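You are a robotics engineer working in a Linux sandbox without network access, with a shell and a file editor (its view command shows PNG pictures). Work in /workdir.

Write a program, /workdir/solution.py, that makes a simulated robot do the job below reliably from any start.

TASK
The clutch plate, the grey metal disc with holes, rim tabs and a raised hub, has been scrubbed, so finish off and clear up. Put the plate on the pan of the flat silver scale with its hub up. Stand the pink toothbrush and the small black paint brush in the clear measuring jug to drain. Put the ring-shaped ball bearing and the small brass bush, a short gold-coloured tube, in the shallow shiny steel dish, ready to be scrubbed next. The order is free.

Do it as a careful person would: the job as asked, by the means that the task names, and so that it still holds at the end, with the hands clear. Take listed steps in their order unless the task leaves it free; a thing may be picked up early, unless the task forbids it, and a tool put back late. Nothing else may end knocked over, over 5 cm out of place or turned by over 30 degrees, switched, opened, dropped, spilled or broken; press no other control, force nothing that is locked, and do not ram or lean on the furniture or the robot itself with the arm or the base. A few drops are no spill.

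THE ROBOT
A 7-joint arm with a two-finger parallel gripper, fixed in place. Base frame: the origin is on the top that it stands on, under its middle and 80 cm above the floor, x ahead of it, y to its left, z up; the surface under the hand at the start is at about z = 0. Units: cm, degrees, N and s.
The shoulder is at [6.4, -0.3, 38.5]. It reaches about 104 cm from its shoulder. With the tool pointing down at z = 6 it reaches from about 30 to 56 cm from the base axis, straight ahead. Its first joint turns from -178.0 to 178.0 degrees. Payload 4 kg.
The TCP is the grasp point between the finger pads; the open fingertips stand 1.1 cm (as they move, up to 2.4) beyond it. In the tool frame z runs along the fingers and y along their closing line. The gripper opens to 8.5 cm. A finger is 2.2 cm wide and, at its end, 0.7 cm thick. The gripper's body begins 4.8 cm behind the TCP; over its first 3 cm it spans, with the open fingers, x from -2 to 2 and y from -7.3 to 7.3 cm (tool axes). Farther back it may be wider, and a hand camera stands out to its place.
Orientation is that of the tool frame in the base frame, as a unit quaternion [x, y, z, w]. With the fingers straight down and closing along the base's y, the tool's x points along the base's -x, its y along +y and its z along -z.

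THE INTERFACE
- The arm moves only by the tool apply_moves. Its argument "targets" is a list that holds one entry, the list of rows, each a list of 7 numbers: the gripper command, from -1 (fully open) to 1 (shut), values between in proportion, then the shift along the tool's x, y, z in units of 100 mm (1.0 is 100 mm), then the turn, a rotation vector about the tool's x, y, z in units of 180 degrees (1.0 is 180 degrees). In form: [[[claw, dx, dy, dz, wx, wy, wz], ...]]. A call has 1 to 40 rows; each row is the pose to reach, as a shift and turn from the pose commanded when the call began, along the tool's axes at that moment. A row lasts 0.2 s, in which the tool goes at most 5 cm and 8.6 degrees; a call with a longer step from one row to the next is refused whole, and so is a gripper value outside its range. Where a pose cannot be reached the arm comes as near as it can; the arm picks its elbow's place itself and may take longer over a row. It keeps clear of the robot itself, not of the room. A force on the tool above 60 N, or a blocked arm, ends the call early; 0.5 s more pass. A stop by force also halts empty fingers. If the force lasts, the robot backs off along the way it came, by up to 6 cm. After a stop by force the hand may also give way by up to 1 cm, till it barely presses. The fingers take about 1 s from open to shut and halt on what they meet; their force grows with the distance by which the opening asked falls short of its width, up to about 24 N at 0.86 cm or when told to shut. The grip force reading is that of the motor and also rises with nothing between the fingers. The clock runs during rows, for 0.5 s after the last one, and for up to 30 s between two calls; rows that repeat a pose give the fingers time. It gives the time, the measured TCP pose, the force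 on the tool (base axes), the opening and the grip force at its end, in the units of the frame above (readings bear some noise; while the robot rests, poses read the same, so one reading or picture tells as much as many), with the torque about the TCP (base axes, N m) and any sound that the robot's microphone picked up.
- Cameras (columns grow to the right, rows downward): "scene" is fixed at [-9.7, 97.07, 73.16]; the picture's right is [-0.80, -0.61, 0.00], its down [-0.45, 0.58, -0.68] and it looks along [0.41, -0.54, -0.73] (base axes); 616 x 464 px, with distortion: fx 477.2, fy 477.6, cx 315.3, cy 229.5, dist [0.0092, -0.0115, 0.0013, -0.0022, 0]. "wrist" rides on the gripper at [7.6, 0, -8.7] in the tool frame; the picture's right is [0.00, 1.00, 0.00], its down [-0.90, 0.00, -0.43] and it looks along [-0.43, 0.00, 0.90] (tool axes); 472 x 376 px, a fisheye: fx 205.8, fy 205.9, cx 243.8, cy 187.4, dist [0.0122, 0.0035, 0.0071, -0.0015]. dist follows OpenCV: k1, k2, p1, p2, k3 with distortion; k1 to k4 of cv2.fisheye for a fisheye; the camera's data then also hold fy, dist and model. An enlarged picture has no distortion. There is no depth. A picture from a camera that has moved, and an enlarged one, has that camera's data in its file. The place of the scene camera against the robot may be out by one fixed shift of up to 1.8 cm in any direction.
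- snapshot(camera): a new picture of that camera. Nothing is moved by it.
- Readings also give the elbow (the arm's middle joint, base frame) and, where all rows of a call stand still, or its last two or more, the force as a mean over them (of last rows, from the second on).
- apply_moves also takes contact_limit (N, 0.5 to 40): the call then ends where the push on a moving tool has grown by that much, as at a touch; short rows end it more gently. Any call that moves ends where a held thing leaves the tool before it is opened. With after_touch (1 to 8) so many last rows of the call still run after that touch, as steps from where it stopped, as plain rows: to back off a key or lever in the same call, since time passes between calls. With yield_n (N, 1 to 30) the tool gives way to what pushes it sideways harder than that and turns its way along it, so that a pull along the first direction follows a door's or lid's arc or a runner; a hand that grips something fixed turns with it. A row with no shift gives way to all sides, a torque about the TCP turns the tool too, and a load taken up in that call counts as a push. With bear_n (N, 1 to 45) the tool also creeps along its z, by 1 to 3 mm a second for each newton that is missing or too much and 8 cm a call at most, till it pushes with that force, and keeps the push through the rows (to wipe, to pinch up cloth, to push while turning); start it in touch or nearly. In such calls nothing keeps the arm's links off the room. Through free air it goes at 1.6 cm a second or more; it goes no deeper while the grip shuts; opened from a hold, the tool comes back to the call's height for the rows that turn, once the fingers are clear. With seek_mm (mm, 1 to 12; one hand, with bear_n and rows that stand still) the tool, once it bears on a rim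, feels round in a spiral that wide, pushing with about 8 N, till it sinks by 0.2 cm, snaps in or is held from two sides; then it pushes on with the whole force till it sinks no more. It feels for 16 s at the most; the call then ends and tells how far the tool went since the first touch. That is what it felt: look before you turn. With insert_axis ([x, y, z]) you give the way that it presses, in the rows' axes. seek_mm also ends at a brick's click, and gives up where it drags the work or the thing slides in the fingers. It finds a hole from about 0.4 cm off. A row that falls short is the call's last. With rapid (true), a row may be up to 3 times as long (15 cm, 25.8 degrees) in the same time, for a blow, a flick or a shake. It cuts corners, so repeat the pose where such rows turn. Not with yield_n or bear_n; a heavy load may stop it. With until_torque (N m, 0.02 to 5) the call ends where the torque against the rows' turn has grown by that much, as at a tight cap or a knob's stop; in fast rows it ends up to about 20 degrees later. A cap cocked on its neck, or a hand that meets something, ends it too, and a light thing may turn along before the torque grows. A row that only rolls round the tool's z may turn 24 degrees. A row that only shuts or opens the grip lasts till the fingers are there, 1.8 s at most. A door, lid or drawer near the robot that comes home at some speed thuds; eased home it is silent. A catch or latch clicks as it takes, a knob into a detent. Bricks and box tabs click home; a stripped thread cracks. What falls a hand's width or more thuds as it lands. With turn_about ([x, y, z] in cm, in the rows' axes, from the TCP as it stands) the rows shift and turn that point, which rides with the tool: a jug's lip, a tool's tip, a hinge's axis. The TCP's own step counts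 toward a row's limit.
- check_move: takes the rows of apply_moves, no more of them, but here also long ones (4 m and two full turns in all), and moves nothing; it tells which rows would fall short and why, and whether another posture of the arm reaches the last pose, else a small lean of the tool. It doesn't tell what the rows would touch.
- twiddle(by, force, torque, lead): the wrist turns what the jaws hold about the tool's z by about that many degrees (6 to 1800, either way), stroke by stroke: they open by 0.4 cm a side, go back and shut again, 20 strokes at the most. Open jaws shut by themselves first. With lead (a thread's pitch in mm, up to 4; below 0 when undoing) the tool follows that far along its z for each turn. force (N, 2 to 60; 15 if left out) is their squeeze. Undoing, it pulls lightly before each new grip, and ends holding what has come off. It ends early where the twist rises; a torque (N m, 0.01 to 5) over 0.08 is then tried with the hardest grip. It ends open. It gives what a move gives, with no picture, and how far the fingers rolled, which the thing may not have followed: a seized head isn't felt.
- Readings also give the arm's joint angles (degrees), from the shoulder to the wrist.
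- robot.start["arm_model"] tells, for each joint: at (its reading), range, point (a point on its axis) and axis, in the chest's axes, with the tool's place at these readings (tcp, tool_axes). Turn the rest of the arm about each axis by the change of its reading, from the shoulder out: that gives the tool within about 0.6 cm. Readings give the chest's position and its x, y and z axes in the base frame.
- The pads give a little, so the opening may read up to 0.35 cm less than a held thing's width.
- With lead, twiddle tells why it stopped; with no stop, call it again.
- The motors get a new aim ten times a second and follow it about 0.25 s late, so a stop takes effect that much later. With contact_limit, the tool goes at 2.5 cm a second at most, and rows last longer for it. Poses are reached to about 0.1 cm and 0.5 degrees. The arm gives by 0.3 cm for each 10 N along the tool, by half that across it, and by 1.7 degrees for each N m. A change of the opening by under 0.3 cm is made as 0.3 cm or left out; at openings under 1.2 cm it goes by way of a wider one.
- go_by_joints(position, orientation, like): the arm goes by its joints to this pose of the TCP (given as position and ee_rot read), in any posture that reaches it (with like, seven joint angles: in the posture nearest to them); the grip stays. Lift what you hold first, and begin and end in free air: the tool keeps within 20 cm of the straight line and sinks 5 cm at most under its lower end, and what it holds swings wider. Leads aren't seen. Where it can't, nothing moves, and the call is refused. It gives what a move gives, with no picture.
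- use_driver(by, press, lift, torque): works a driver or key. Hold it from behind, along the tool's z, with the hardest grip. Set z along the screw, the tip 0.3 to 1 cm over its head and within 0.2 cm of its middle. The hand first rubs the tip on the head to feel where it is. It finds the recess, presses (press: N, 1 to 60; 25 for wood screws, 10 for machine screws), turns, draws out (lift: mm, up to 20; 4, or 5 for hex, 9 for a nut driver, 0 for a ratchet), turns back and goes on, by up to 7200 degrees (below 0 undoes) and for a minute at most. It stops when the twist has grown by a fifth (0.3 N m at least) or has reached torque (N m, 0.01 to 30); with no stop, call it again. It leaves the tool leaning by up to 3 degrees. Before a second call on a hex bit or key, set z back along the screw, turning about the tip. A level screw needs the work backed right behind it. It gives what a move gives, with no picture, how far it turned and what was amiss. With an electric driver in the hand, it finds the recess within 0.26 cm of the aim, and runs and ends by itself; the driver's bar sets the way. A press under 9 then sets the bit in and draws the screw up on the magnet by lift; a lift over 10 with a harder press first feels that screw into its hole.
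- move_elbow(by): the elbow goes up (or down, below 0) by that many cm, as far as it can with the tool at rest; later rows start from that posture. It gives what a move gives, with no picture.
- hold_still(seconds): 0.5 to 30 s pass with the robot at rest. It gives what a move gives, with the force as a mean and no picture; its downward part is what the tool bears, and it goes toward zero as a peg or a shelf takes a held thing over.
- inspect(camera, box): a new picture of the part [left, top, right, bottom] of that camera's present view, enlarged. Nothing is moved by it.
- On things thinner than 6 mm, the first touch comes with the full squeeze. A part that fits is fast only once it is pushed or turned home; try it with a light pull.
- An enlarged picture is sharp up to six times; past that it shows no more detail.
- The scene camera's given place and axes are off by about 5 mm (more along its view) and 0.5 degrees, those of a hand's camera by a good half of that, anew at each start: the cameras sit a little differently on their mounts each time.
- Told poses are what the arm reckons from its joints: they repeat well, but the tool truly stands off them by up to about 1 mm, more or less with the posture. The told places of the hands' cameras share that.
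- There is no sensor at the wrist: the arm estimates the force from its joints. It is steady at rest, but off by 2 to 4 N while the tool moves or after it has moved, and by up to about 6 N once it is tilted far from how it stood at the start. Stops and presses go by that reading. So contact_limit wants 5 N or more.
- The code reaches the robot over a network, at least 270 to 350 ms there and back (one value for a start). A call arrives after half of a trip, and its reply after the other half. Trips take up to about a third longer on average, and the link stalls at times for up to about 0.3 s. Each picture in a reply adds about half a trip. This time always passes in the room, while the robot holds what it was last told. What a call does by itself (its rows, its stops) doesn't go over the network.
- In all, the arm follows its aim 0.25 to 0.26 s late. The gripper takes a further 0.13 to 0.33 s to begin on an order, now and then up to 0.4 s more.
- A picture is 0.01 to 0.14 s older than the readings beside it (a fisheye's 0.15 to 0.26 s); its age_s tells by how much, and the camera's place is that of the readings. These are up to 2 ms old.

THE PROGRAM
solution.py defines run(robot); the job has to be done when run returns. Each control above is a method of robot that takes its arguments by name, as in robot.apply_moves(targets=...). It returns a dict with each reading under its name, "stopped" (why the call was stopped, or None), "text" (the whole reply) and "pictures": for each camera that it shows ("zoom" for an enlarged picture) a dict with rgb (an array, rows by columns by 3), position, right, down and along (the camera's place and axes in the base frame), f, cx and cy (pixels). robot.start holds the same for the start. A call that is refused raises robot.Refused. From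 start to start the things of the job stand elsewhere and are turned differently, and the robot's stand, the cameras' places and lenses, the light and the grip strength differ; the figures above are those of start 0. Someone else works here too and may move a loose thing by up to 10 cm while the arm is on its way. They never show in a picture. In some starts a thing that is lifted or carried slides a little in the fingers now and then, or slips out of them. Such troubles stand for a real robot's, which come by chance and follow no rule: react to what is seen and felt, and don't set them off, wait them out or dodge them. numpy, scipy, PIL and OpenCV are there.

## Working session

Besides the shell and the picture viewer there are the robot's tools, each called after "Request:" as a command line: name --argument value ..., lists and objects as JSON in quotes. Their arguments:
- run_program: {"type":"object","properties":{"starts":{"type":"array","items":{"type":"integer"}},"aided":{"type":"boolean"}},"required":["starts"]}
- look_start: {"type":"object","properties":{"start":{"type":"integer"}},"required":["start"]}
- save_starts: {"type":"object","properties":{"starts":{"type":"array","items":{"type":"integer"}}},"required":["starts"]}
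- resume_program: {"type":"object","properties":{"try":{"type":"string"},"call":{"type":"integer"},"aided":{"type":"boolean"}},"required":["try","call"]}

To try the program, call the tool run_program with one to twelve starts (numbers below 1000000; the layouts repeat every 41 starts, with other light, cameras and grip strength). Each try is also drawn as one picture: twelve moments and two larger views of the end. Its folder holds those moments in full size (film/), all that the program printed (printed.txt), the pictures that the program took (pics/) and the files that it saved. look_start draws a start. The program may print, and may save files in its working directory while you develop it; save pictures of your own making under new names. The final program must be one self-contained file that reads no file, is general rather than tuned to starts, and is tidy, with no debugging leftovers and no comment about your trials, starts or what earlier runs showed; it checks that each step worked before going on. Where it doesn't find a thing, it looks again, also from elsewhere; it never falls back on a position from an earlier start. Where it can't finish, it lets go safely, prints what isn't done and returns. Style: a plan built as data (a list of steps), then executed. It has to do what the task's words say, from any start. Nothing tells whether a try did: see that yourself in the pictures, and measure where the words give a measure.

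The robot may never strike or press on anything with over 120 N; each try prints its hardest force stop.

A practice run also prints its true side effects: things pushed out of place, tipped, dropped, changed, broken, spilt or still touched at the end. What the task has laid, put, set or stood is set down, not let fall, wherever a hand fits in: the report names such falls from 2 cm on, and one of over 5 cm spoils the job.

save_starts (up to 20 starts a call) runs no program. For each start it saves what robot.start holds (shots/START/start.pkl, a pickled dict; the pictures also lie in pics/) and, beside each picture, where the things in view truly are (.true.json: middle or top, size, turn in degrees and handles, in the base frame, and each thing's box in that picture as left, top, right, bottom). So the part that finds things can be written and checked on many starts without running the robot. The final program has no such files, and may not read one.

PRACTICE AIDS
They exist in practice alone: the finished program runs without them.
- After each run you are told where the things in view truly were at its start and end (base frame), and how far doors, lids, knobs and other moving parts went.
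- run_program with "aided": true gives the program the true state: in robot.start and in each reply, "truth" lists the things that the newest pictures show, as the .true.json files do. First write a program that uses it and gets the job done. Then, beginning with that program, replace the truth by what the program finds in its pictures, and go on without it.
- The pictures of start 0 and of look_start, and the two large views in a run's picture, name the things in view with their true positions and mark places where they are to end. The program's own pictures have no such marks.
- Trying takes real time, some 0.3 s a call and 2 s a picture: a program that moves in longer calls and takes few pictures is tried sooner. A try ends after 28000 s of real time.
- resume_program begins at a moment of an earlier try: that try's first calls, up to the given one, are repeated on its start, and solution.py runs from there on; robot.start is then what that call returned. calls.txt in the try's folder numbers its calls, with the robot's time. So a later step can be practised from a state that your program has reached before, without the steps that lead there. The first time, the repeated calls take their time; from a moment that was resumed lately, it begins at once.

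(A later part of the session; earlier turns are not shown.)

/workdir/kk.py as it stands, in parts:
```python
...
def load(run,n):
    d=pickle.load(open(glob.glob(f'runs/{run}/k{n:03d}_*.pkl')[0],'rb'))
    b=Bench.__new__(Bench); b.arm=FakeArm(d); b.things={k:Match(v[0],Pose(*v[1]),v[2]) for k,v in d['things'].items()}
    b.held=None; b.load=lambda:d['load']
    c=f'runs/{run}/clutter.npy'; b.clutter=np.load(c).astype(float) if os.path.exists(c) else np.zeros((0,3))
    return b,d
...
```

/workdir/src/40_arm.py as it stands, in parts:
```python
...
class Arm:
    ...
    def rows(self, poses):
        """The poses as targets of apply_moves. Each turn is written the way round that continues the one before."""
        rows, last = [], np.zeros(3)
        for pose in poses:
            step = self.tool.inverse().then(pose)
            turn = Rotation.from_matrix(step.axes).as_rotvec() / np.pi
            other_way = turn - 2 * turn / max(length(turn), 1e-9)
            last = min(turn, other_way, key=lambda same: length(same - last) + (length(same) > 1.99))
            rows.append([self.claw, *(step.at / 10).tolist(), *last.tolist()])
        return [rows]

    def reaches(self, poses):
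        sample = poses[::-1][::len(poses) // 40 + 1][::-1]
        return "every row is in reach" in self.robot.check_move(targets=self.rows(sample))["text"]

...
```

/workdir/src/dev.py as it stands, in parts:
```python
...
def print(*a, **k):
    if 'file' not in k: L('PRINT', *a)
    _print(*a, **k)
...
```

Request:
run_program --starts '[121,122,123,124,125,126,127]'

```text
start 121: the program ran to its end; ended at 725 s after 397 calls; force stops 0; side effects: none; picture: runs/039_start121/film.png
truly, at the start (base frame, cm): clutch plate middle [66.8, 16.2, 1.7], turned -41.0 degrees; parts scale pan top [88.2, 24.9, 1.8], turned -135.0 degrees; toothbrush middle [60.8, -1.5, 0.7], turned 80.0 degrees; measuring jug middle [39.3, -1.7, 7.3], turned -135.0 degrees; oil brush middle [74.0, -10.5, 0.7], turned -103.0 degrees; ball bearing middle [64.3, 31.0, 0.8], turned -179.0 degrees; bolt dish middle [74.2, 47.5, 2.1], turned -121.0 degrees; brass bush middle [37.0, 9.6, 1.1], turned 96.0 degrees; fan cowl middle [38.2, -24.0, 2.3], turned -105.0 degrees
truly, at the end (base frame, cm): clutch plate middle [88.3, 24.8, 3.5], turned -39.0 degrees; parts scale pan top [88.2, 24.9, 1.8], turned -135.0 degrees; toothbrush middle [40.8, -0.1, 8.6], turned 110.0 degrees; measuring jug middle [39.3, -1.7, 7.3], turned -135.0 degrees; oil brush middle [38.5, 1.2, 8.7], turned -58.0 degrees; ball bearing middle [72.7, 46.4, 2.2], turned -179.0 degrees; bolt dish middle [74.2, 47.5, 2.1], turned -121.0 degrees; brass bush middle [77.4, 49.4, 2.5], turned -173.0 degrees
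truly, parts that move: parts scale tare button slides from 0 (shut) to 2 (open) mm: -0 at the start, -0 to -0 on the way, -0 at the end
Setback: stopped in row 10: the held thing left the tool; the commanded pose is now the measured one.
Setback: stopped in row 7: the held thing left the tool; the commanded pose is now the measured one.
Setback: stopped in row 9: the held thing left the tool; the commanded pose is now the measured one.
Done: put the clutch plate on the scale's pan, hub up
Done: put the brass bush in the steel dish
Done: put the ball bearing in the steel dish
Done: stand the paint brush in the jug
Done: stand the toothbrush in the jug

start 122: the program ran to its end; ended at 643 s after 335 calls; force stops 0; side effects: none; picture: runs/039_start122/film.png
truly, at the start (base frame, cm): clutch plate middle [48.2, 37.5, 1.7], turned 17.0 degrees; parts scale pan top [44.8, 55.0, 1.8], turned -90.0 degrees; toothbrush middle [44.1, 16.9, 0.7], turned 125.0 degrees; measuring jug middle [29.0, 1.5, 7.3], turned -90.0 degrees; oil brush middle [61.2, 20.1, 0.7], turned -130.0 degrees; ball bearing middle [27.4, 17.8, 0.8], turned -62.0 degrees; bolt dish middle [19.8, 44.9, 2.1], turned -161.0 degrees; brass bush middle [28.2, 32.5, 1.1], turned -161.0 degrees; parts scale tare button middle [34.4, 49.5, 1.9], slid to -0.0 (shut 0.0, open 0.2); parts scale middle [43.0, 55.0, 0.9], turned -90.0 degrees
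truly, at the end (base frame, cm): clutch plate middle [44.8, 54.9, 3.5], turned 32.0 degrees; parts scale pan top [44.8, 55.0, 1.8], turned -90.0 degrees; toothbrush middle [29.7, 4.3, 8.3], turned 98.0 degrees; measuring jug middle [29.0, 1.5, 7.3], turned -90.0 degrees; oil brush middle [26.6, 2.9, 8.6], turned 2.0 degrees; ball bearing middle [19.9, 46.8, 2.2], turned -17.0 degrees; bolt dish middle [19.8, 44.9, 2.1], turned -161.0 degrees; brass bush middle [18.7, 41.4, 2.5], turned -145.0 degrees
truly, parts that move: parts scale tare button slides from 0 (shut) to 2 (open) mm: -0 at the start, -0 to -0 on the way, -0 at the end
Setback: stopped in row 5: the held thing left the tool; the commanded pose is now the measured one.
Done: put the clutch plate on the scale's pan, hub up
Done: put the brass bush in the steel dish
Done: put the ball bearing in the steel dish
Done: stand the paint brush in the jug
Done: stand the toothbrush in the jug

start 123: the program ran to its end; ended at 691 s after 354 calls; force stops 0; side effects: none; picture: runs/039_start123/film.png
truly, at the start (base frame, cm): clutch plate middle [41.8, 48.1, 1.7], turned 5.0 degrees; parts scale pan top [44.8, 65.0, 1.8], turned -90.0 degrees; toothbrush middle [44.1, 26.9, 0.7], turned 125.0 degrees; measuring jug middle [24.6, 17.2, 7.3], turned 98.0 degrees; oil brush middle [63.3, 50.1, 0.7], turned -108.0 degrees; ball bearing middle [21.6, 46.1, 0.8], turned 139.0 degrees; bolt dish middle [16.6, 68.3, 2.1], turned -81.0 degrees; brass bush middle [32.4, 50.4, 1.1], turned -110.0 degrees
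truly, at the end (base frame, cm): clutch plate middle [44.8, 64.8, 3.5], turned 6.0 degrees; parts scale pan top [44.8, 65.0, 1.8], turned -90.0 degrees; toothbrush middle [24.9, 15.6, 8.8], turned -179.0 degrees; measuring jug middle [24.6, 17.2, 7.3], turned 98.0 degrees; oil brush middle [22.4, 15.8, 8.6], turned 3.0 degrees; ball bearing middle [16.7, 70.3, 2.2], turned 149.0 degrees; bolt dish middle [16.6, 68.3, 2.1], turned -81.0 degrees; brass bush middle [16.0, 64.8, 2.5], turned -104.0 degrees
truly, parts that move: parts scale tare button slides from 0 (shut) to 2 (open) mm: -0 at the start, -0 to -0 on the way, -0 at the end
Setback: stopped in row 5: the held thing left the tool; the commanded pose is now the measured one.
Done: put the clutch plate on the scale's pan, hub up
Done: put the brass bush in the steel dish
Done: put the ball bearing in the steel dish
Done: stand the paint brush in the jug
Done: stand the toothbrush in the jug

start 124: the program ran to its end; ended at 775 s after 441 calls; force stops 0; side effects: none; picture: runs/039_start124/film.png
truly, at the start (base frame, cm): clutch plate middle [63.2, 6.4, 1.7], turned 151.0 degrees; parts scale pan top [81.2, 17.8, 1.8], turned -135.0 degrees; toothbrush middle [53.7, -8.6, 0.7], turned 80.0 degrees; measuring jug middle [35.4, 0.6, 7.3], turned 55.0 degrees; oil brush middle [76.8, -7.2, 0.7], turned 68.0 degrees; ball bearing middle [41.2, 17.3, 0.8], turned 57.0 degrees; bolt dish middle [64.3, 38.8, 2.1], turned -43.0 degrees; brass bush middle [59.0, 19.3, 1.1], turned -98.0 degrees
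truly, at the end (base frame, cm): clutch plate middle [81.8, 18.1, 3.5], turned 158.0 degrees; parts scale pan top [81.2, 17.8, 1.8], turned -135.0 degrees; toothbrush middle [34.0, 3.0, 9.7], turned 90.0 degrees; measuring jug middle [35.4, 0.6, 7.3], turned 55.0 degrees; oil brush middle [34.6, -3.5, 8.8], turned 92.0 degrees; ball bearing middle [65.9, 39.9, 2.2], turned 40.0 degrees; bolt dish middle [64.3, 38.8, 2.1], turned -43.0 degrees; brass bush middle [61.5, 36.7, 2.5], turned -83.0 degrees
truly, parts that move: parts scale tare button slides from 0 (shut) to 2 (open) mm: -0 at the start, -0 to -0 on the way, -0 at the end
Setback: stopped in row 7: the held thing left the tool; the commanded pose is now the measured one.
Done: put the clutch plate on the scale's pan, hub up
Done: put the brass bush in the steel dish
Done: put the ball bearing in the steel dish
Done: stand the paint brush in the jug
Done: stand the toothbrush in the jug

start 125: the program ran to its end; ended at 640 s after 326 calls; force stops 0; side effects: none; picture: runs/039_start125/film.png
truly, at the start (base frame, cm): clutch plate middle [72.3, 15.5, 1.7], turned -55.0 degrees; parts scale pan top [88.2, 24.9, 1.8], turned -135.0 degrees; toothbrush middle [60.8, -1.5, 0.7], turned 80.0 degrees; measuring jug middle [36.8, 1.4, 7.3], turned 48.0 degrees; oil brush middle [74.5, -12.4, 0.7], turned -175.0 degrees; ball bearing middle [56.5, 16.1, 0.8], turned -143.0 degrees; bolt dish middle [73.8, 45.7, 2.1], turned -170.0 degrees; brass bush middle [47.3, -1.3, 1.1], turned 137.0 degrees; fan cowl middle [38.2, -24.0, 2.3], turned -105.0 degrees; 40 mm case bolt middle [36.5, -35.6, 0.7], turned -135.0 degrees; 40 mm case bolt middle [32.3, -35.7, 0.7], turned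 -110.0 degrees; 35 mm case bolt middle [28.6, -34.7, 0.7], turned -155.0 degrees
truly, at the end (base frame, cm): clutch plate middle [88.2, 25.3, 3.5], turned -54.0 degrees; parts scale pan top [88.2, 24.9, 1.8], turned -135.0 degrees; toothbrush middle [36.8, 1.2, 8.6], turned 107.0 degrees; measuring jug middle [36.8, 1.4, 7.3], turned 48.0 degrees; oil brush middle [34.0, 2.0, 8.6], turned -27.0 degrees; ball bearing middle [72.7, 45.3, 2.2], turned -127.0 degrees; bolt dish middle [73.8, 45.7, 2.1], turned -170.0 degrees; brass bush middle [76.7, 48.1, 2.5], turned 62.0 degrees
truly, parts that move: parts scale tare button slides from 0 (shut) to 2 (open) mm: -0 at the start, -0 to -0 on the way, -0 at the end
Done: put the clutch plate on the scale's pan, hub up
Done: put the brass bush in the steel dish
Done: put the ball bearing in the steel dish
Done: stand the paint brush in the jug
Done: stand the toothbrush in the jug

start 126: the program ran to its end; ended at 607 s after 318 calls; force stops 0; side effects: none; picture: runs/039_start126/film.png
truly, at the start (base frame, cm): clutch plate middle [37.8, 36.2, 1.7], turned 131.0 degrees; parts scale pan top [44.8, 55.0, 1.8], turned -90.0 degrees; toothbrush middle [44.1, 16.9, 0.7], turned 125.0 degrees; measuring jug middle [29.0, 1.5, 7.3], turned -90.0 degrees; oil brush middle [58.1, 30.1, 0.7], turned -110.0 degrees; ball bearing middle [23.6, 17.7, 0.8], turned 171.0 degrees; bolt dish middle [18.4, 63.5, 2.1], turned -83.0 degrees; brass bush middle [18.1, 33.1, 1.1], turned 168.0 degrees; exhaust stub middle [75.0, 9.9, 7.5], turned -90.0 degrees; 14 mm T wrench middle [82.7, -2.9, 21.1], turned -90.0 degrees; 12 mm T wrench middle [87.6, -3.5, 20.3], turned -90.0 degrees; fan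 cowl middle [43.9, -15.0, 2.3], turned -60.0 degrees; woven sack middle [85.7, -16.4, 18.8], its own corners [[56.1, 7.4, 19.8], [55.7, -37.5, 10.1], [116.1, -37.4, 12.1], [115.3, 11.8, 16.0]], 89% lying open
truly, at the end (base frame, cm): clutch plate middle [44.7, 54.9, 3.5], turned 131.0 degrees; parts scale pan top [44.8, 55.0, 1.8], turned -90.0 degrees; toothbrush middle [29.0, 3.7, 8.5], turned 129.0 degrees; measuring jug middle [29.0, 1.5, 7.3], turned -90.0 degrees; oil brush middle [26.9, 4.5, 8.7], turned -28.0 degrees; ball bearing middle [19.8, 64.6, 2.2], turned 156.0 degrees; bolt dish middle [18.4, 63.5, 2.1], turned -83.0 degrees; brass bush middle [17.6, 59.9, 2.5], turned 169.0 degrees
truly, parts that move: parts scale tare button slides from 0 (shut) to 2 (open) mm: -0 at the start, -0 to -0 on the way, -0 at the end
Done: put the clutch plate on the scale's pan, hub up
Done: put the brass bush in the steel dish
Done: put the ball bearing in the steel dish
Done: stand the paint brush in the jug
Done: stand the toothbrush in the jug

start 127: the program ran to its end; ended at 617 s after 325 calls; force stops 0; side effects: none; picture: runs/039_start127/film.png
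truly, at the start (base frame, cm): clutch plate middle [66.3, 6.6, 1.7], turned 81.0 degrees; parts scale pan top [81.2, 17.8, 1.8], turned -135.0 degrees; toothbrush middle [53.7, -8.6, 0.7], turned 80.0 degrees; measuring jug middle [32.2, -8.8, 7.3], turned -135.0 degrees; oil brush middle [66.7, -16.9, 0.7], turned 9.0 degrees; ball bearing middle [36.8, 6.3, 0.8], turned 70.0 degrees; bolt dish middle [60.5, 34.6, 2.1], turned -26.0 degrees; brass bush middle [52.7, 13.1, 1.1], turned 128.0 degrees
truly, at the end (base frame, cm): clutch plate middle [81.1, 18.0, 3.5], turned 96.0 degrees; parts scale pan top [81.2, 17.8, 1.8], turned -135.0 degrees; toothbrush middle [36.5, -5.0, 9.6], turned 54.0 degrees; measuring jug middle [32.2, -8.8, 7.3], turned -135.0 degrees; oil brush middle [31.4, -9.3, 8.6], turned 30.0 degrees; ball bearing middle [62.2, 35.8, 2.2], turned 53.0 degrees; bolt dish middle [60.5, 34.6, 2.1], turned -26.0 degrees; brass bush middle [57.5, 32.9, 2.5], turned 143.0 degrees
truly, parts that move: parts scale tare button slides from 0 (shut) to 2 (open) mm: -0 at the start, -0 to -0 on the way, -0 at the end
Done: put the clutch plate on the scale's pan, hub up
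Done: put the brass bush in the steel dish
Done: put the ball bearing in the steel dish
Done: stand the paint brush in the jug
Done: stand the toothbrush in the jug
```

View /workdir/runs/039_start124/film.png

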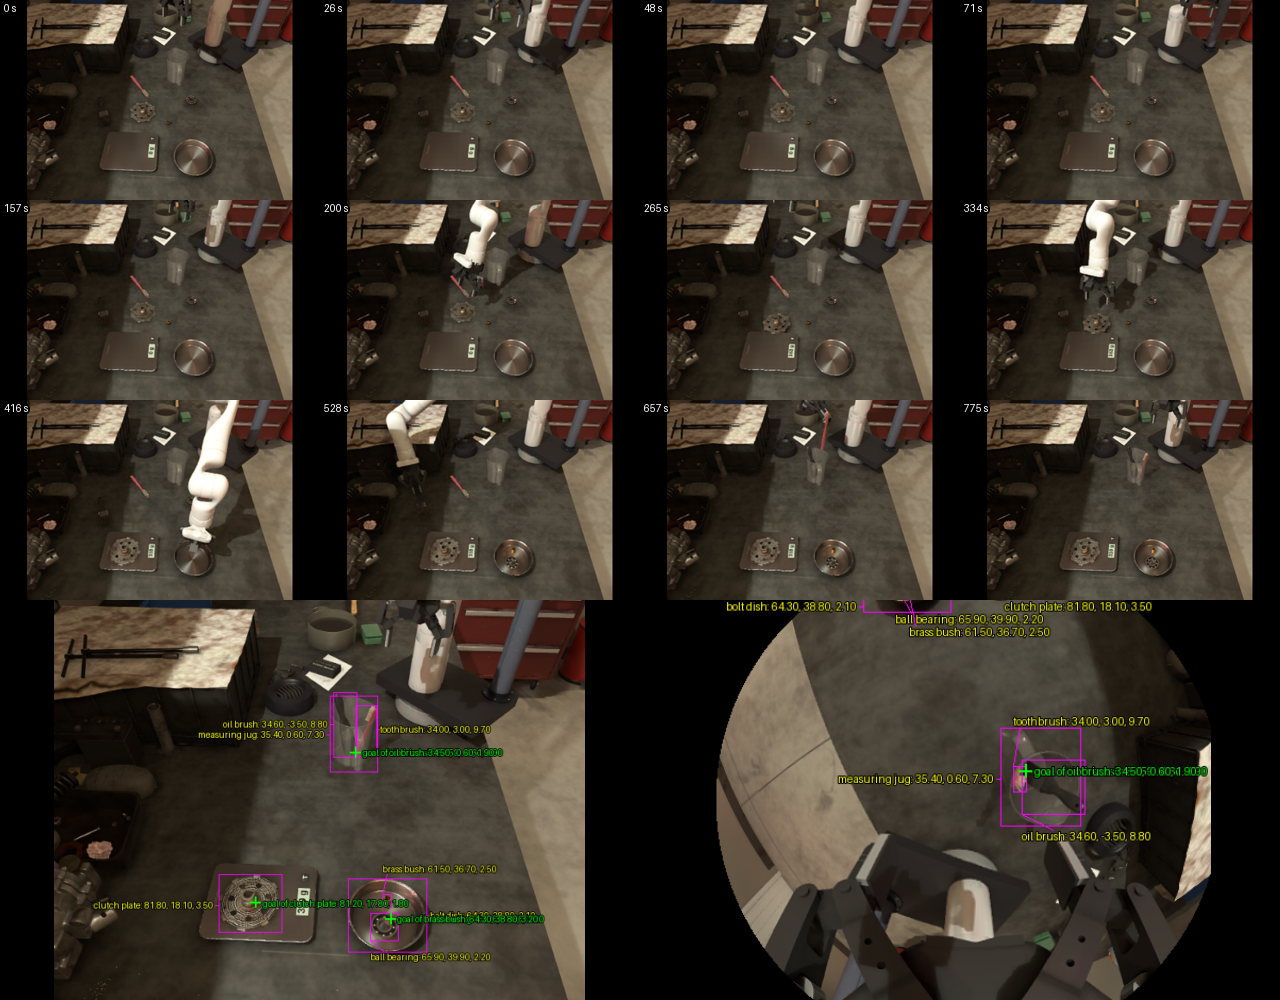

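```bash
cd /workdir && cat > ends.py <<'E'
import sys,glob
from PIL import Image, ImageDraw
rows=[]
for r in sys.argv[1:]:
    pics=sorted(glob.glob(f'runs/{r}/pics/*_zoom.png'))[-2:]
    last=Image.open(sorted(glob.glob(f'runs/{r}/film/*.png'))[-1]).convert('RGB')
    ims=[last.crop((120,90,560,400))]+[Image.open(p).convert('RGB') for p in pics]
    ims=[im.resize((int(im.width*310/im.height),310)).point(lambda v:int(255*(v/255)**0.7)) for im in ims]
    row=Image.new('RGB',(1300,310)); x=0
    for im in ims: row.paste(im,(x,0)); x+=im.width+4
    ImageDraw.Draw(row).text((4,4),r,fill=(255,255,0)); rows.append(row)
out=Image.new('RGB',(1300,310*len(rows)))
for i,r in enumerate(rows): out.paste(r,(0,310*i))
out.save('/tmp/ends.png')
E
python3 ends.py 039_start124 039_start127 039_start121 039_start123
```

```text
(no output)
```

View /tmp/ends.png

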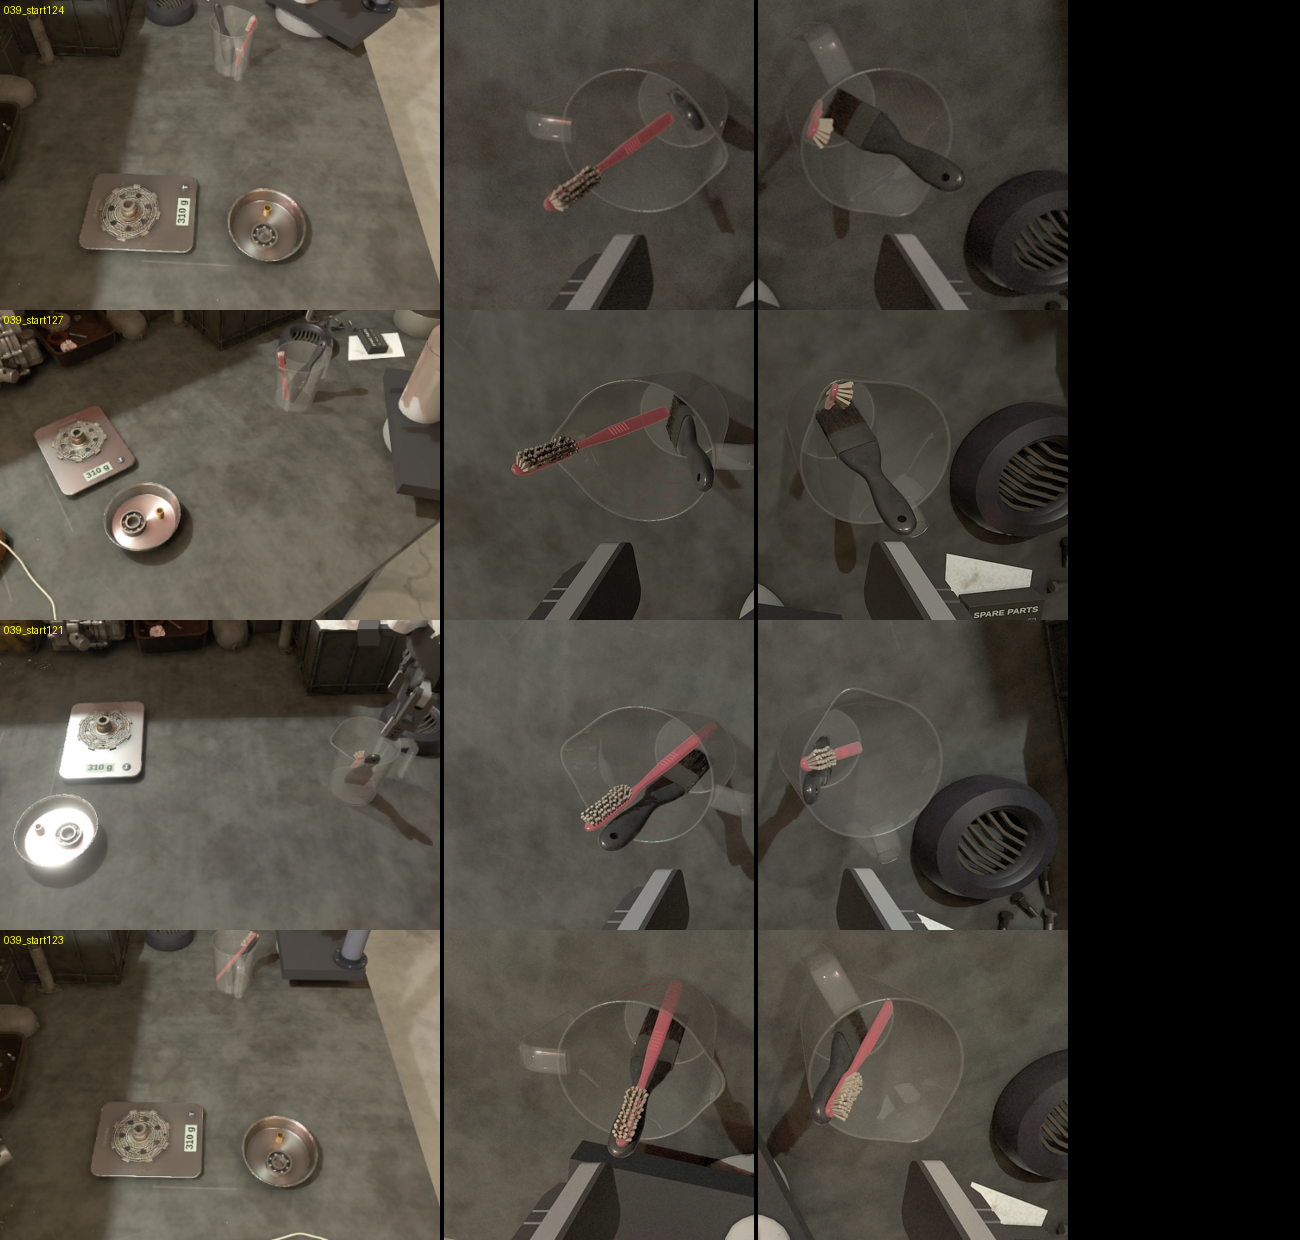

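Request:
run_program --starts '[128,129,130,131,132,133,134]'

```text
start 128: the program ran to its end; ended at 791 s after 390 calls; force stops 0; side effects: none; picture: runs/040_start128/film.png
truly, at the start (base frame, cm): clutch plate middle [19.2, -68.4, 1.7], turned -154.0 degrees; parts scale pan top [24.9, -88.2, 1.8], turned 135.0 degrees; toothbrush middle [-1.5, -60.8, 0.7], turned -10.0 degrees; measuring jug middle [0.8, -36.9, 7.3], turned -47.0 degrees; oil brush middle [1.9, -81.0, 0.7], turned -129.0 degrees; ball bearing middle [29.6, -61.2, 0.8], turned 64.0 degrees; bolt dish middle [47.6, -77.1, 2.1], turned -51.0 degrees; brass bush middle [14.1, -45.6, 1.1], turned -100.0 degrees; fan cowl middle [-24.0, -38.2, 2.3], turned 165.0 degrees; 40 mm case bolt middle [-35.6, -36.5, 0.7], turned 135.0 degrees; 40 mm case bolt middle [-35.7, -32.3, 0.7], turned 160.0 degrees; 35 mm case bolt middle [-34.8, -28.5, 0.7], turned 115.0 degrees; 30 mm case bolt middle [-40.0, -31.6, 0.7], turned 127.0 degrees; 30 mm case bolt middle [-38.2, -28.3, 0.7], turned -155.0 degrees; oil seal box middle [-29.1, -18.7, 1.3], turned -163.0 degrees; 45 mm case bolt middle [-37.2, -24.1, 0.7], turned -165.0 degrees
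truly, at the end (base frame, cm): clutch plate middle [25.1, -88.2, 3.5], turned -155.0 degrees; parts scale pan top [24.9, -88.2, 1.8], turned 135.0 degrees; toothbrush middle [0.5, -36.1, 8.5], turned 31.0 degrees; measuring jug middle [0.8, -36.9, 7.3], turned -47.0 degrees; oil brush middle [1.5, -33.6, 8.7], turned -120.0 degrees; ball bearing middle [47.3, -76.0, 2.2], turned 76.0 degrees; bolt dish middle [47.6, -77.1, 2.1], turned -51.0 degrees; brass bush middle [49.5, -80.3, 2.5], turned -40.0 degrees
truly, parts that move: parts scale tare button slides from 0 (shut) to 2 (open) mm: -0 at the start, -0 to -0 on the way, -0 at the end
Setback: stopped in row 7: the held thing left the tool; the commanded pose is now the measured one.
Setback: stopped in row 5: the held thing left the tool; the commanded pose is now the measured one.
Setback: stopped in row 6: the held thing left the tool; the commanded pose is now the measured one.
Setback: stopped in row 4: the held thing left the tool; the commanded pose is now the measured one.
Done: put the clutch plate on the scale's pan, hub up
Done: put the brass bush in the steel dish
Done: put the ball bearing in the steel dish
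Done: stand the paint brush in the jug
Done: stand the toothbrush in the jug

start 129: the program ran to its end; ended at 708 s after 339 calls; force stops 0; side effects: none; picture: runs/040_start129/film.png
truly, at the start (base frame, cm): clutch plate middle [42.9, 51.8, 1.7], turned 154.0 degrees; parts scale pan top [44.8, 70.0, 1.8], turned -90.0 degrees; toothbrush middle [44.1, 31.9, 0.7], turned 125.0 degrees; measuring jug middle [29.0, 16.5, 7.3], turned -90.0 degrees; oil brush middle [62.2, 33.2, 0.7], turned -96.0 degrees; ball bearing middle [28.0, 37.0, 0.8], turned 82.0 degrees; bolt dish middle [23.5, 60.6, 2.1], turned 90.0 degrees; brass bush middle [20.9, 47.9, 1.1], turned -25.0 degrees
truly, at the end (base frame, cm): clutch plate middle [44.6, 70.1, 3.5], turned 156.0 degrees; parts scale pan top [44.8, 70.0, 1.8], turned -90.0 degrees; toothbrush middle [28.5, 18.2, 8.6], turned 154.0 degrees; measuring jug middle [29.0, 16.5, 7.3], turned -90.0 degrees; oil brush middle [26.5, 17.8, 8.6], turned 0.0 degrees; ball bearing middle [24.3, 62.4, 2.2], turned 82.0 degrees; bolt dish middle [23.5, 60.6, 2.1], turned 90.0 degrees; brass bush middle [22.5, 57.2, 2.5], turned -24.0 degrees
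truly, parts that move: parts scale tare button slides from 0 (shut) to 2 (open) mm: -0 at the start, -0 to -0 on the way, -0 at the end
Done: put the clutch plate on the scale's pan, hub up
Done: put the brass bush in the steel dish
Done: put the ball bearing in the steel dish
Done: stand the paint brush in the jug
Done: stand the toothbrush in the jug

start 130: the program ran to its end; ended at 621 s after 314 calls; force stops 0; side effects: none; picture: runs/040_start130/film.png
truly, at the start (base frame, cm): clutch plate middle [62.1, -36.1, 1.7], turned 113.0 degrees; parts scale pan top [80.0, -44.8, 1.8], turned 180.0 degrees; toothbrush middle [41.9, -44.1, 0.7], turned 35.0 degrees; measuring jug middle [26.5, -29.0, 7.3], turned 180.0 degrees; oil brush middle [49.6, -61.0, 0.7], turned -66.0 degrees; ball bearing middle [65.0, -17.9, 0.8], turned 142.0 degrees; bolt dish middle [86.3, -16.3, 2.1], turned -65.0 degrees; brass bush middle [23.6, -18.9, 1.1], turned 127.0 degrees
truly, at the end (base frame, cm): clutch plate middle [79.9, -44.5, 3.5], turned 113.0 degrees; parts scale pan top [80.0, -44.8, 1.8], turned 180.0 degrees; toothbrush middle [28.8, -28.8, 8.5], turned 64.0 degrees; measuring jug middle [26.5, -29.0, 7.3], turned 180.0 degrees; oil brush middle [27.9, -26.4, 8.7], turned -89.0 degrees; ball bearing middle [85.0, -16.5, 2.2], turned 157.0 degrees; bolt dish middle [86.3, -16.3, 2.1], turned -65.0 degrees; brass bush middle [90.1, -17.1, 2.5], turned -128.0 degrees
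truly, parts that move: parts scale tare button slides from 0 (shut) to 2 (open) mm: -0 at the start, -0 to -0 on the way, -0 at the end
Done: put the clutch plate on the scale's pan, hub up
Done: put the brass bush in the steel dish
Done: put the ball bearing in the steel dish
Done: stand the paint brush in the jug
Done: stand the toothbrush in the jug

start 131: the program ran to its end; ended at 758 s after 366 calls; force stops 0; side effects: none; picture: runs/040_start131/film.png
truly, at the start (base frame, cm): clutch plate middle [45.9, 40.2, 1.7], turned -20.0 degrees; parts scale pan top [44.8, 60.0, 1.8], turned -90.0 degrees; toothbrush middle [44.1, 21.9, 0.7], turned 125.0 degrees; measuring jug middle [29.0, 6.5, 7.3], turned -90.0 degrees; oil brush middle [62.6, 32.7, 0.7], turned 98.0 degrees; ball bearing middle [27.4, 46.2, 0.8], turned -54.0 degrees; bolt dish middle [21.2, 67.1, 2.1], turned -78.0 degrees; brass bush middle [16.4, 41.9, 1.1], turned -24.0 degrees
truly, at the end (base frame, cm): clutch plate middle [45.1, 60.2, 3.5], turned -7.0 degrees; parts scale pan top [44.8, 60.0, 1.8], turned -90.0 degrees; toothbrush middle [28.6, 8.7, 8.5], turned 166.0 degrees; measuring jug middle [29.0, 6.5, 7.3], turned -90.0 degrees; oil brush middle [27.1, 5.5, 8.9], turned 60.0 degrees; ball bearing middle [22.3, 68.5, 2.2], turned -53.0 degrees; bolt dish middle [21.2, 67.1, 2.1], turned -78.0 degrees; brass bush middle [20.7, 63.5, 2.5], turned -28.0 degrees
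truly, parts that move: parts scale tare button slides from 0 (shut) to 2 (open) mm: -0 at the start, -0 to -0 on the way, -0 at the end
Setback: the bush met something on the way down.
Setback: stopped in row 5: the held thing left the tool; the commanded pose is now the measured one.
Done: put the clutch plate on the scale's pan, hub up
Done: put the brass bush in the steel dish
Done: put the ball bearing in the steel dish
Done: stand the paint brush in the jug
Done: stand the toothbrush in the jug

start 132: the program ran to its end; ended at 729 s after 333 calls; force stops 0; side effects: none; picture: runs/040_start132/film.png
truly, at the start (base frame, cm): clutch plate middle [54.0, 13.3, 1.7], turned -27.0 degrees; parts scale pan top [81.2, 17.8, 1.8], turned -135.0 degrees; toothbrush middle [53.7, -8.6, 0.7], turned 80.0 degrees; measuring jug middle [32.2, -8.8, 7.3], turned -135.0 degrees; oil brush middle [82.7, -6.2, 0.7], turned -118.0 degrees; ball bearing middle [35.4, 6.6, 0.8], turned -57.0 degrees; bolt dish middle [61.7, 34.4, 2.1], turned 74.0 degrees; brass bush middle [45.3, 2.0, 1.1], turned -141.0 degrees
truly, at the end (base frame, cm): clutch plate middle [81.1, 17.7, 3.5], turned -26.0 degrees; parts scale pan top [81.2, 17.8, 1.8], turned -135.0 degrees; toothbrush middle [33.3, -7.3, 8.5], turned 104.0 degrees; measuring jug middle [32.2, -8.8, 7.3], turned -135.0 degrees; oil brush middle [31.7, -6.0, 8.6], turned -59.0 degrees; ball bearing middle [62.8, 36.0, 2.2], turned -42.0 degrees; bolt dish middle [61.7, 34.4, 2.1], turned 74.0 degrees; brass bush middle [58.7, 32.4, 2.5], turned -111.0 degrees
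truly, parts that move: parts scale tare button slides from 0 (shut) to 2 (open) mm: -0 at the start, -0 to -0 on the way, -0 at the end
Done: put the clutch plate on the scale's pan, hub up
Done: put the brass bush in the steel dish
Done: put the ball bearing in the steel dish
Done: stand the paint brush in the jug
Done: stand the toothbrush in the jug

start 133: the program ran to its end; ended at 835 s after 398 calls; force stops 0; side effects: none; picture: runs/040_start133/film.png
truly, at the start (base frame, cm): clutch plate middle [45.3, 37.7, 1.7], turned -179.0 degrees; parts scale pan top [44.8, 60.0, 1.8], turned -90.0 degrees; toothbrush middle [44.1, 21.9, 0.7], turned 125.0 degrees; measuring jug middle [29.0, 6.5, 7.3], turned -90.0 degrees; oil brush middle [63.0, 34.4, 0.7], turned -129.0 degrees; ball bearing middle [22.9, 49.0, 0.8], turned -99.0 degrees; bolt dish middle [19.9, 64.5, 2.1], turned 10.0 degrees; brass bush middle [18.3, 25.4, 1.1], turned 33.0 degrees; parts scale tare button middle [34.4, 54.5, 1.9], slid to -0.0 (shut 0.0, open 0.2)
truly, at the end (base frame, cm): clutch plate middle [44.6, 60.2, 3.5], turned -170.0 degrees; parts scale pan top [44.8, 60.0, 1.8], turned -90.0 degrees; toothbrush middle [28.8, 6.7, 8.6], turned -168.0 degrees; measuring jug middle [29.0, 6.5, 7.3], turned -90.0 degrees; oil brush middle [26.4, 7.9, 8.7], turned 1.0 degrees; ball bearing middle [20.8, 65.8, 2.2], turned -114.0 degrees; bolt dish middle [19.9, 64.5, 2.1], turned 10.0 degrees; brass bush middle [19.1, 61.4, 2.2], turned 165.0 degrees
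truly, parts that move: parts scale tare button slides from 0 (shut) to 2 (open) mm: -0 at the start, -0 to -0 on the way, -0 at the end
Setback: stopped in row 9: the held thing left the tool; the commanded pose is now the measured one.
Setback: stopped in row 5: the held thing left the tool; the commanded pose is now the measured one.
Done: put the clutch plate on the scale's pan, hub up
Done: put the brass bush in the steel dish
Done: put the ball bearing in the steel dish
Done: stand the paint brush in the jug
Done: stand the toothbrush in the jug

start 134: the program ran to its end; ended at 712 s after 345 calls; force stops 0; side effects: none; picture: runs/040_start134/film.png
truly, at the start (base frame, cm): clutch plate middle [53.7, 15.1, 1.7], turned -61.0 degrees; parts scale pan top [88.2, 24.9, 1.8], turned -135.0 degrees; toothbrush middle [60.8, -1.5, 0.7], turned 80.0 degrees; measuring jug middle [32.7, -2.2, 7.3], turned -142.0 degrees; oil brush middle [88.0, -6.9, 0.7], turned 51.0 degrees; ball bearing middle [57.8, 31.8, 0.8], turned 38.0 degrees; bolt dish middle [74.0, 48.2, 2.1], turned 108.0 degrees; brass bush middle [59.8, 24.5, 1.1], turned -38.0 degrees
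truly, at the end (base frame, cm): clutch plate middle [88.2, 24.9, 3.5], turned -76.0 degrees; parts scale pan top [88.2, 24.9, 1.8], turned -135.0 degrees; toothbrush middle [33.2, -1.6, 8.5], turned -167.0 degrees; measuring jug middle [32.7, -2.2, 7.3], turned -142.0 degrees; oil brush middle [32.0, -3.5, 8.8], turned 56.0 degrees; ball bearing middle [72.3, 47.2, 2.2], turned 37.0 degrees; bolt dish middle [74.0, 48.2, 2.1], turned 108.0 degrees; brass bush middle [77.2, 50.5, 2.5], turned -25.0 degrees
truly, parts that move: parts scale tare button slides from 0 (shut) to 2 (open) mm: -0 at the start, -0 to -0 on the way, -0 at the end
Done: put the clutch plate on the scale's pan, hub up
Done: put the brass bush in the steel dish
Done: put the ball bearing in the steel dish
Done: stand the paint brush in the jug
Done: stand the toothbrush in the jug
```

```bash
cd /workdir && python3 ends.py 040_start128 040_start131 040_start133 040_start134 && cp /tmp/ends.png /tmp/ends1.png && python3 - <<'E'
import glob
from PIL import Image, ImageDraw
rs=['039_start122','039_start125','039_start126','040_start129','040_start130','040_start132']
out=Image.new('RGB',(1280,1200))
for i,r in enumerate(rs):
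    im=Image.open(sorted(glob.glob(f'runs/{r}/film/*.png'))[-1]).convert('RGB').point(lambda v:int(255*(v/255)**0.7))
    ImageDraw.Draw(im).text((4,4),r,fill=(255,255,0)); out.paste(im,((i%2)*640,(i//2)*400))
out.save('/tmp/ends2.png')
E
```

```text
(no output)
```

View /tmp/ends1.png

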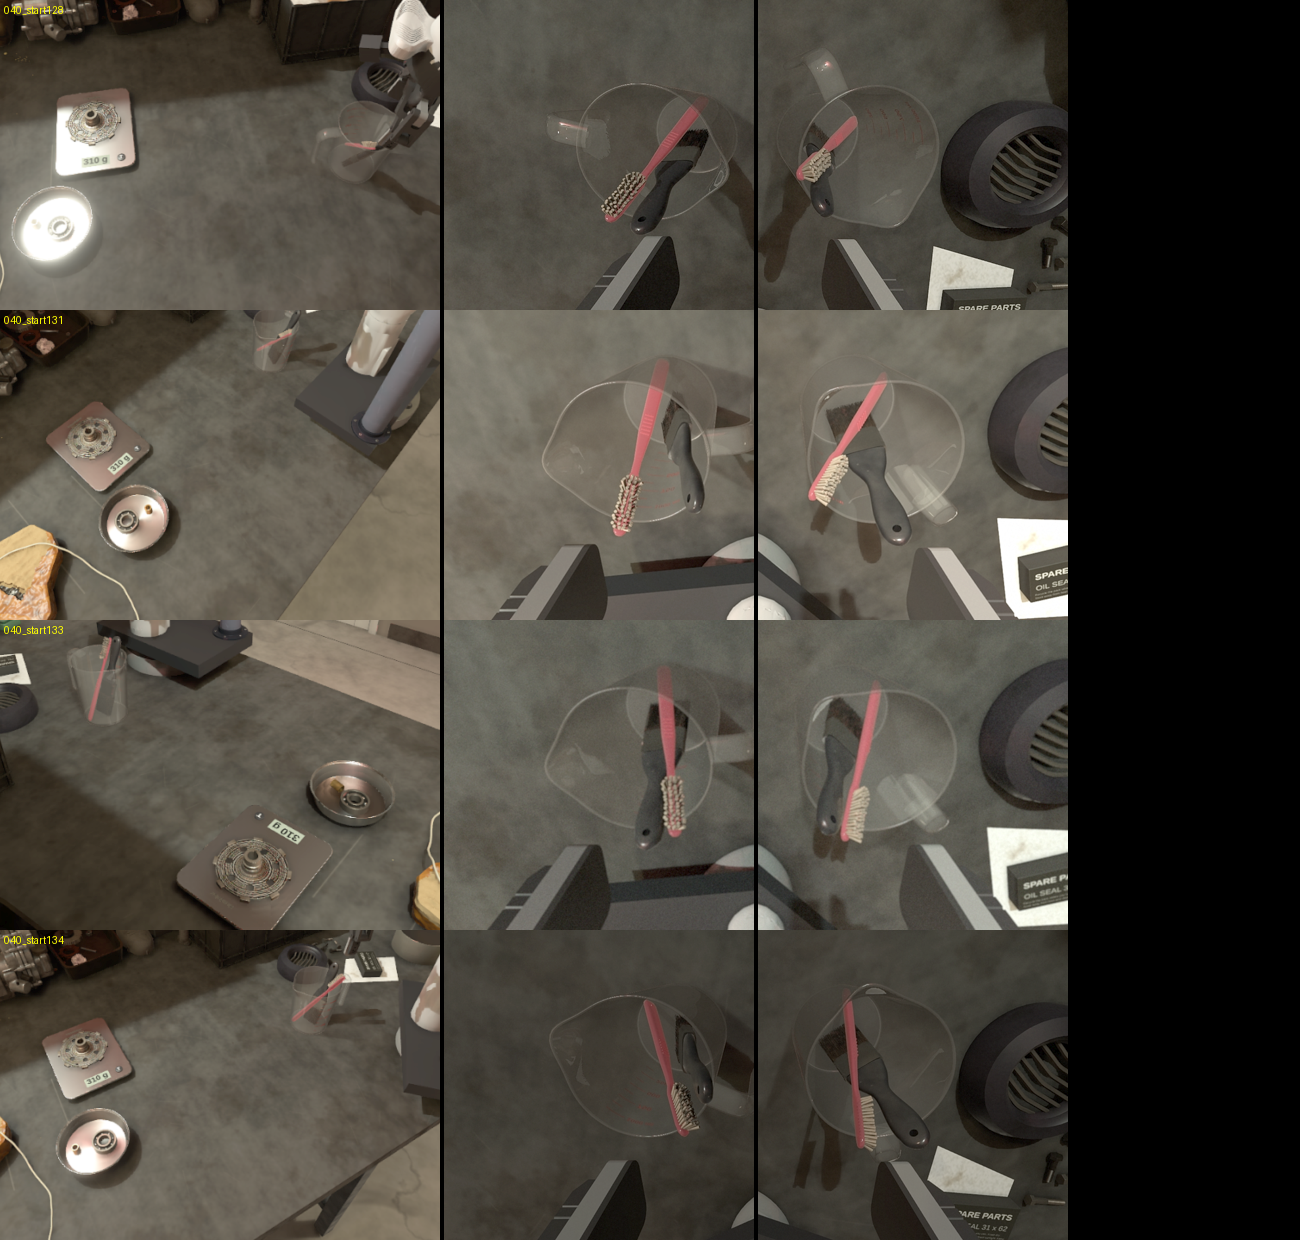

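View /tmp/ends2.png

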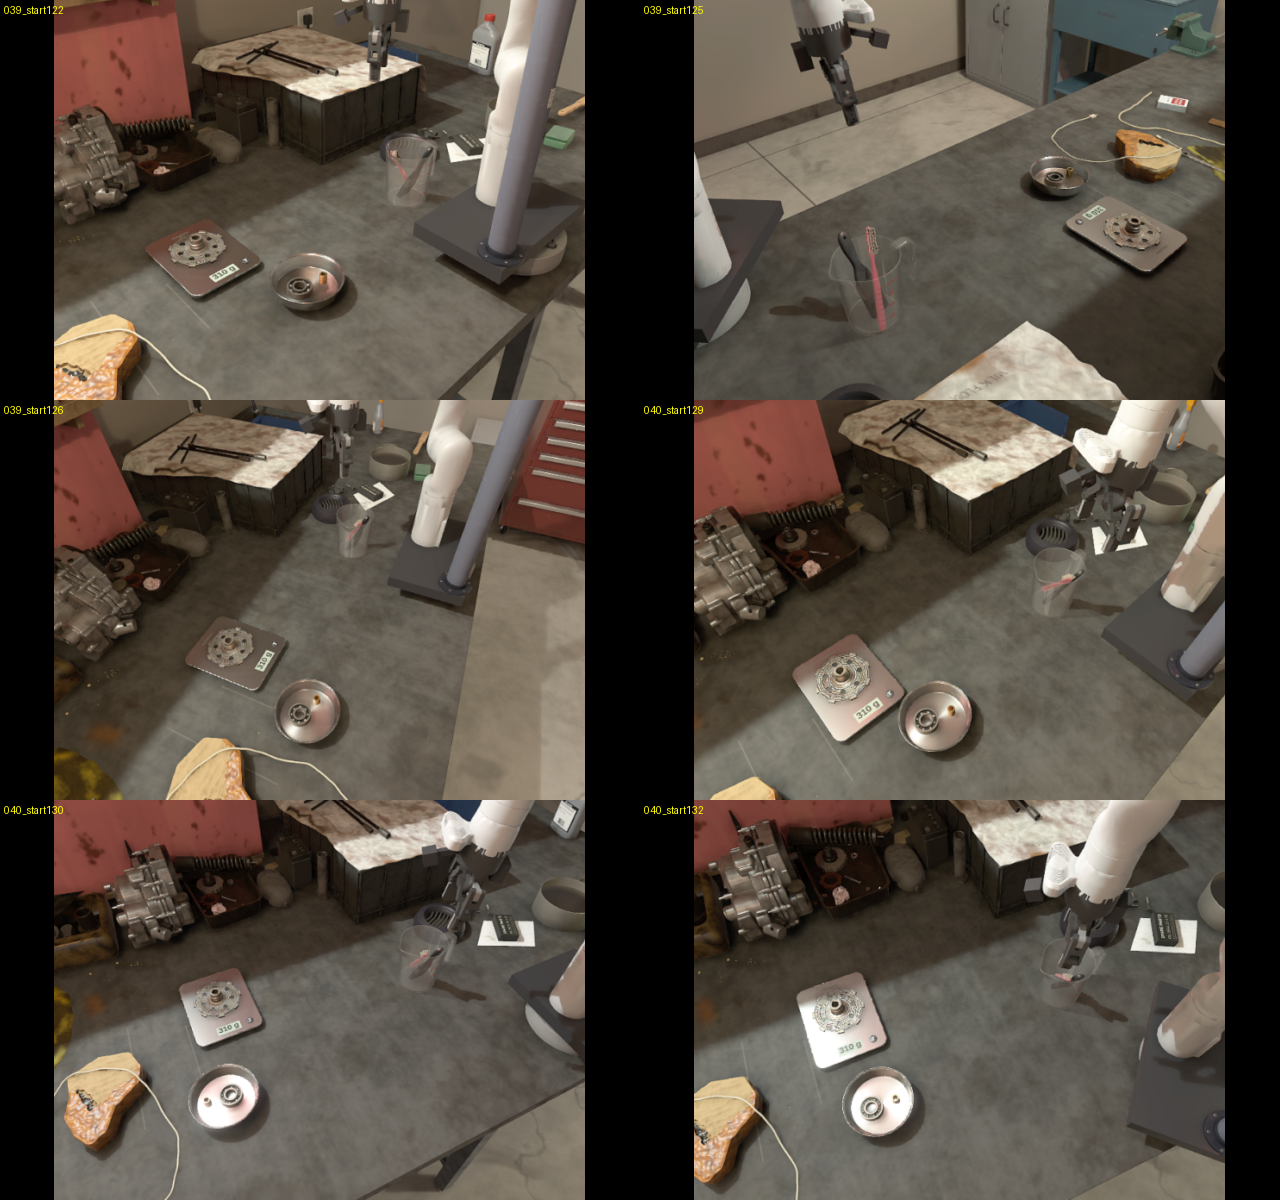

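View /workdir/runs/040_start131/film.png

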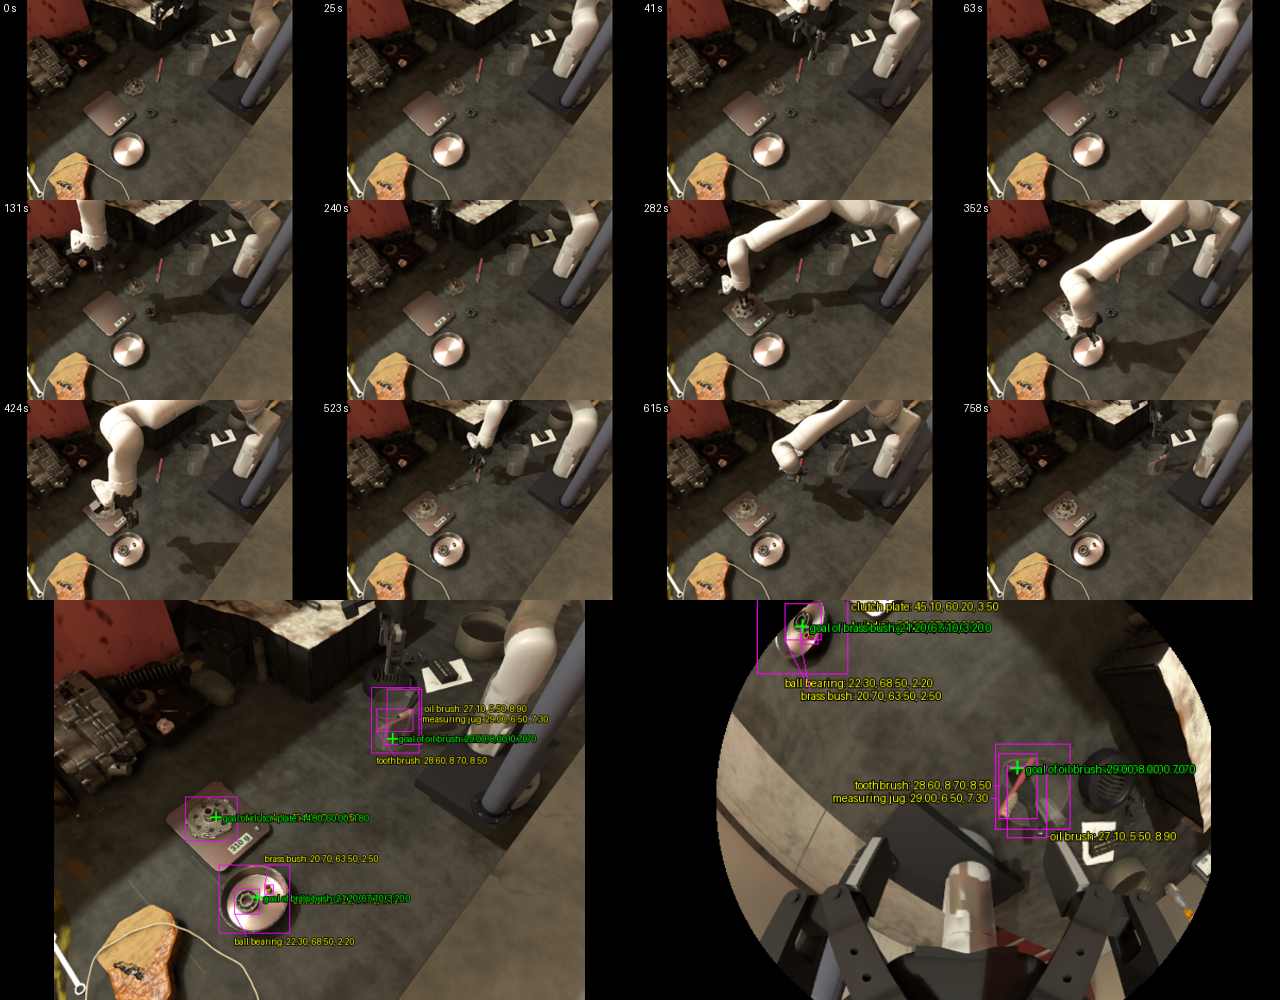

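```bash
cd /workdir && awk '$2>290 && $2<385' runs/040_start131/calls.txt | tr '\n' ';' | sed 's/apply_moves/A/g;s/check_move/c/g;s/inspect/i/g;s/ s / /g'; python3 - <<'E'
import json,glob,os
fs=sorted(glob.glob('runs/040_start131/pics/*.json'))
last=None
for f in fs:
    d=json.load(open(f)); p=[round(x) for x in d['position']]
    if p!=last:
        n=int(os.path.basename(f)[:3])
        if 120<n<230: print(n,d['position'],d['along'])
    last=p
E
```

```text
130 292.6 A;131 294.6 A;132 296.9 A;133 299.1 A;134 299.4 c;135 302.0 A;136 302.3 i;137 302.8 i;138 303.3 i;139 303.8 i;140 308.7 i;141 316.1 c;142 319.9 A;143 320.2 i;144 322.9 A;145 324.5 A;146 324.8 i;147 327.2 A;148 330.3 A;149 332.5 A;150 334.3 A;151 335.1 c;152 338.1 A;153 338.5 i;154 338.9 i;155 339.4 i;156 339.9 i;157 341.9 A;158 342.2 i;159 342.8 i;160 343.2 i;161 343.7 i;162 346.2 A;163 348.0 hold_still;164 350.1 A;165 352.1 A;166 354.7 A;167 355.0 c;168 357.8 A;169 358.2 i;170 358.8 i;171 366.2 c;172 369.6 A;173 369.9 i;174 371.9 A;175 373.6 A;176 374.0 i;177 376.6 A;178 379.6 A;179 382.1 A;180 384.1 A;129 [47.6, 65.17, 16.96] [-0.1369, -0.2374, -0.9617]
158 [44.92, 62.84, 39.99] [-0.1471, -0.2352, -0.9608]
166 [18.39, 49.33, 21.17] [-0.1059, -0.4123, -0.9049]
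169 [18.35, 49.34, 15.7] [-0.1122, -0.411, -0.9046]
177 [22.29, 71.22, 16.98] [-0.1137, -0.4123, -0.9039]
182 [22.56, 71.05, 16.86] [-0.1117, -0.4171, -0.902]
194 [22.07, 70.08, 40.05] [-0.0589, -0.261, -0.9635]
198 [29.43, 49.76, 22.15] [-0.1341, -0.2289, -0.9642]
202 [29.86, 50.56, 16.72] [-0.1341, -0.2285, -0.9643]
209 [24.82, 73.63, 17.72] [-0.1282, -0.2331, -0.9639]
226 [21.66, 70.11, 40.0] [-0.0652, -0.2614, -0.9631]
```

```bash
cd /workdir && cmp solution.py final_v3.py && cat > solution.py <<'E'
def run(robot):
    s = robot.start
    print({k: s.get(k) for k in ("clock", "position", "finger_gap", "force", "stopped")})
    print(s["text"][:700])
E
```

```text
(no output)
```

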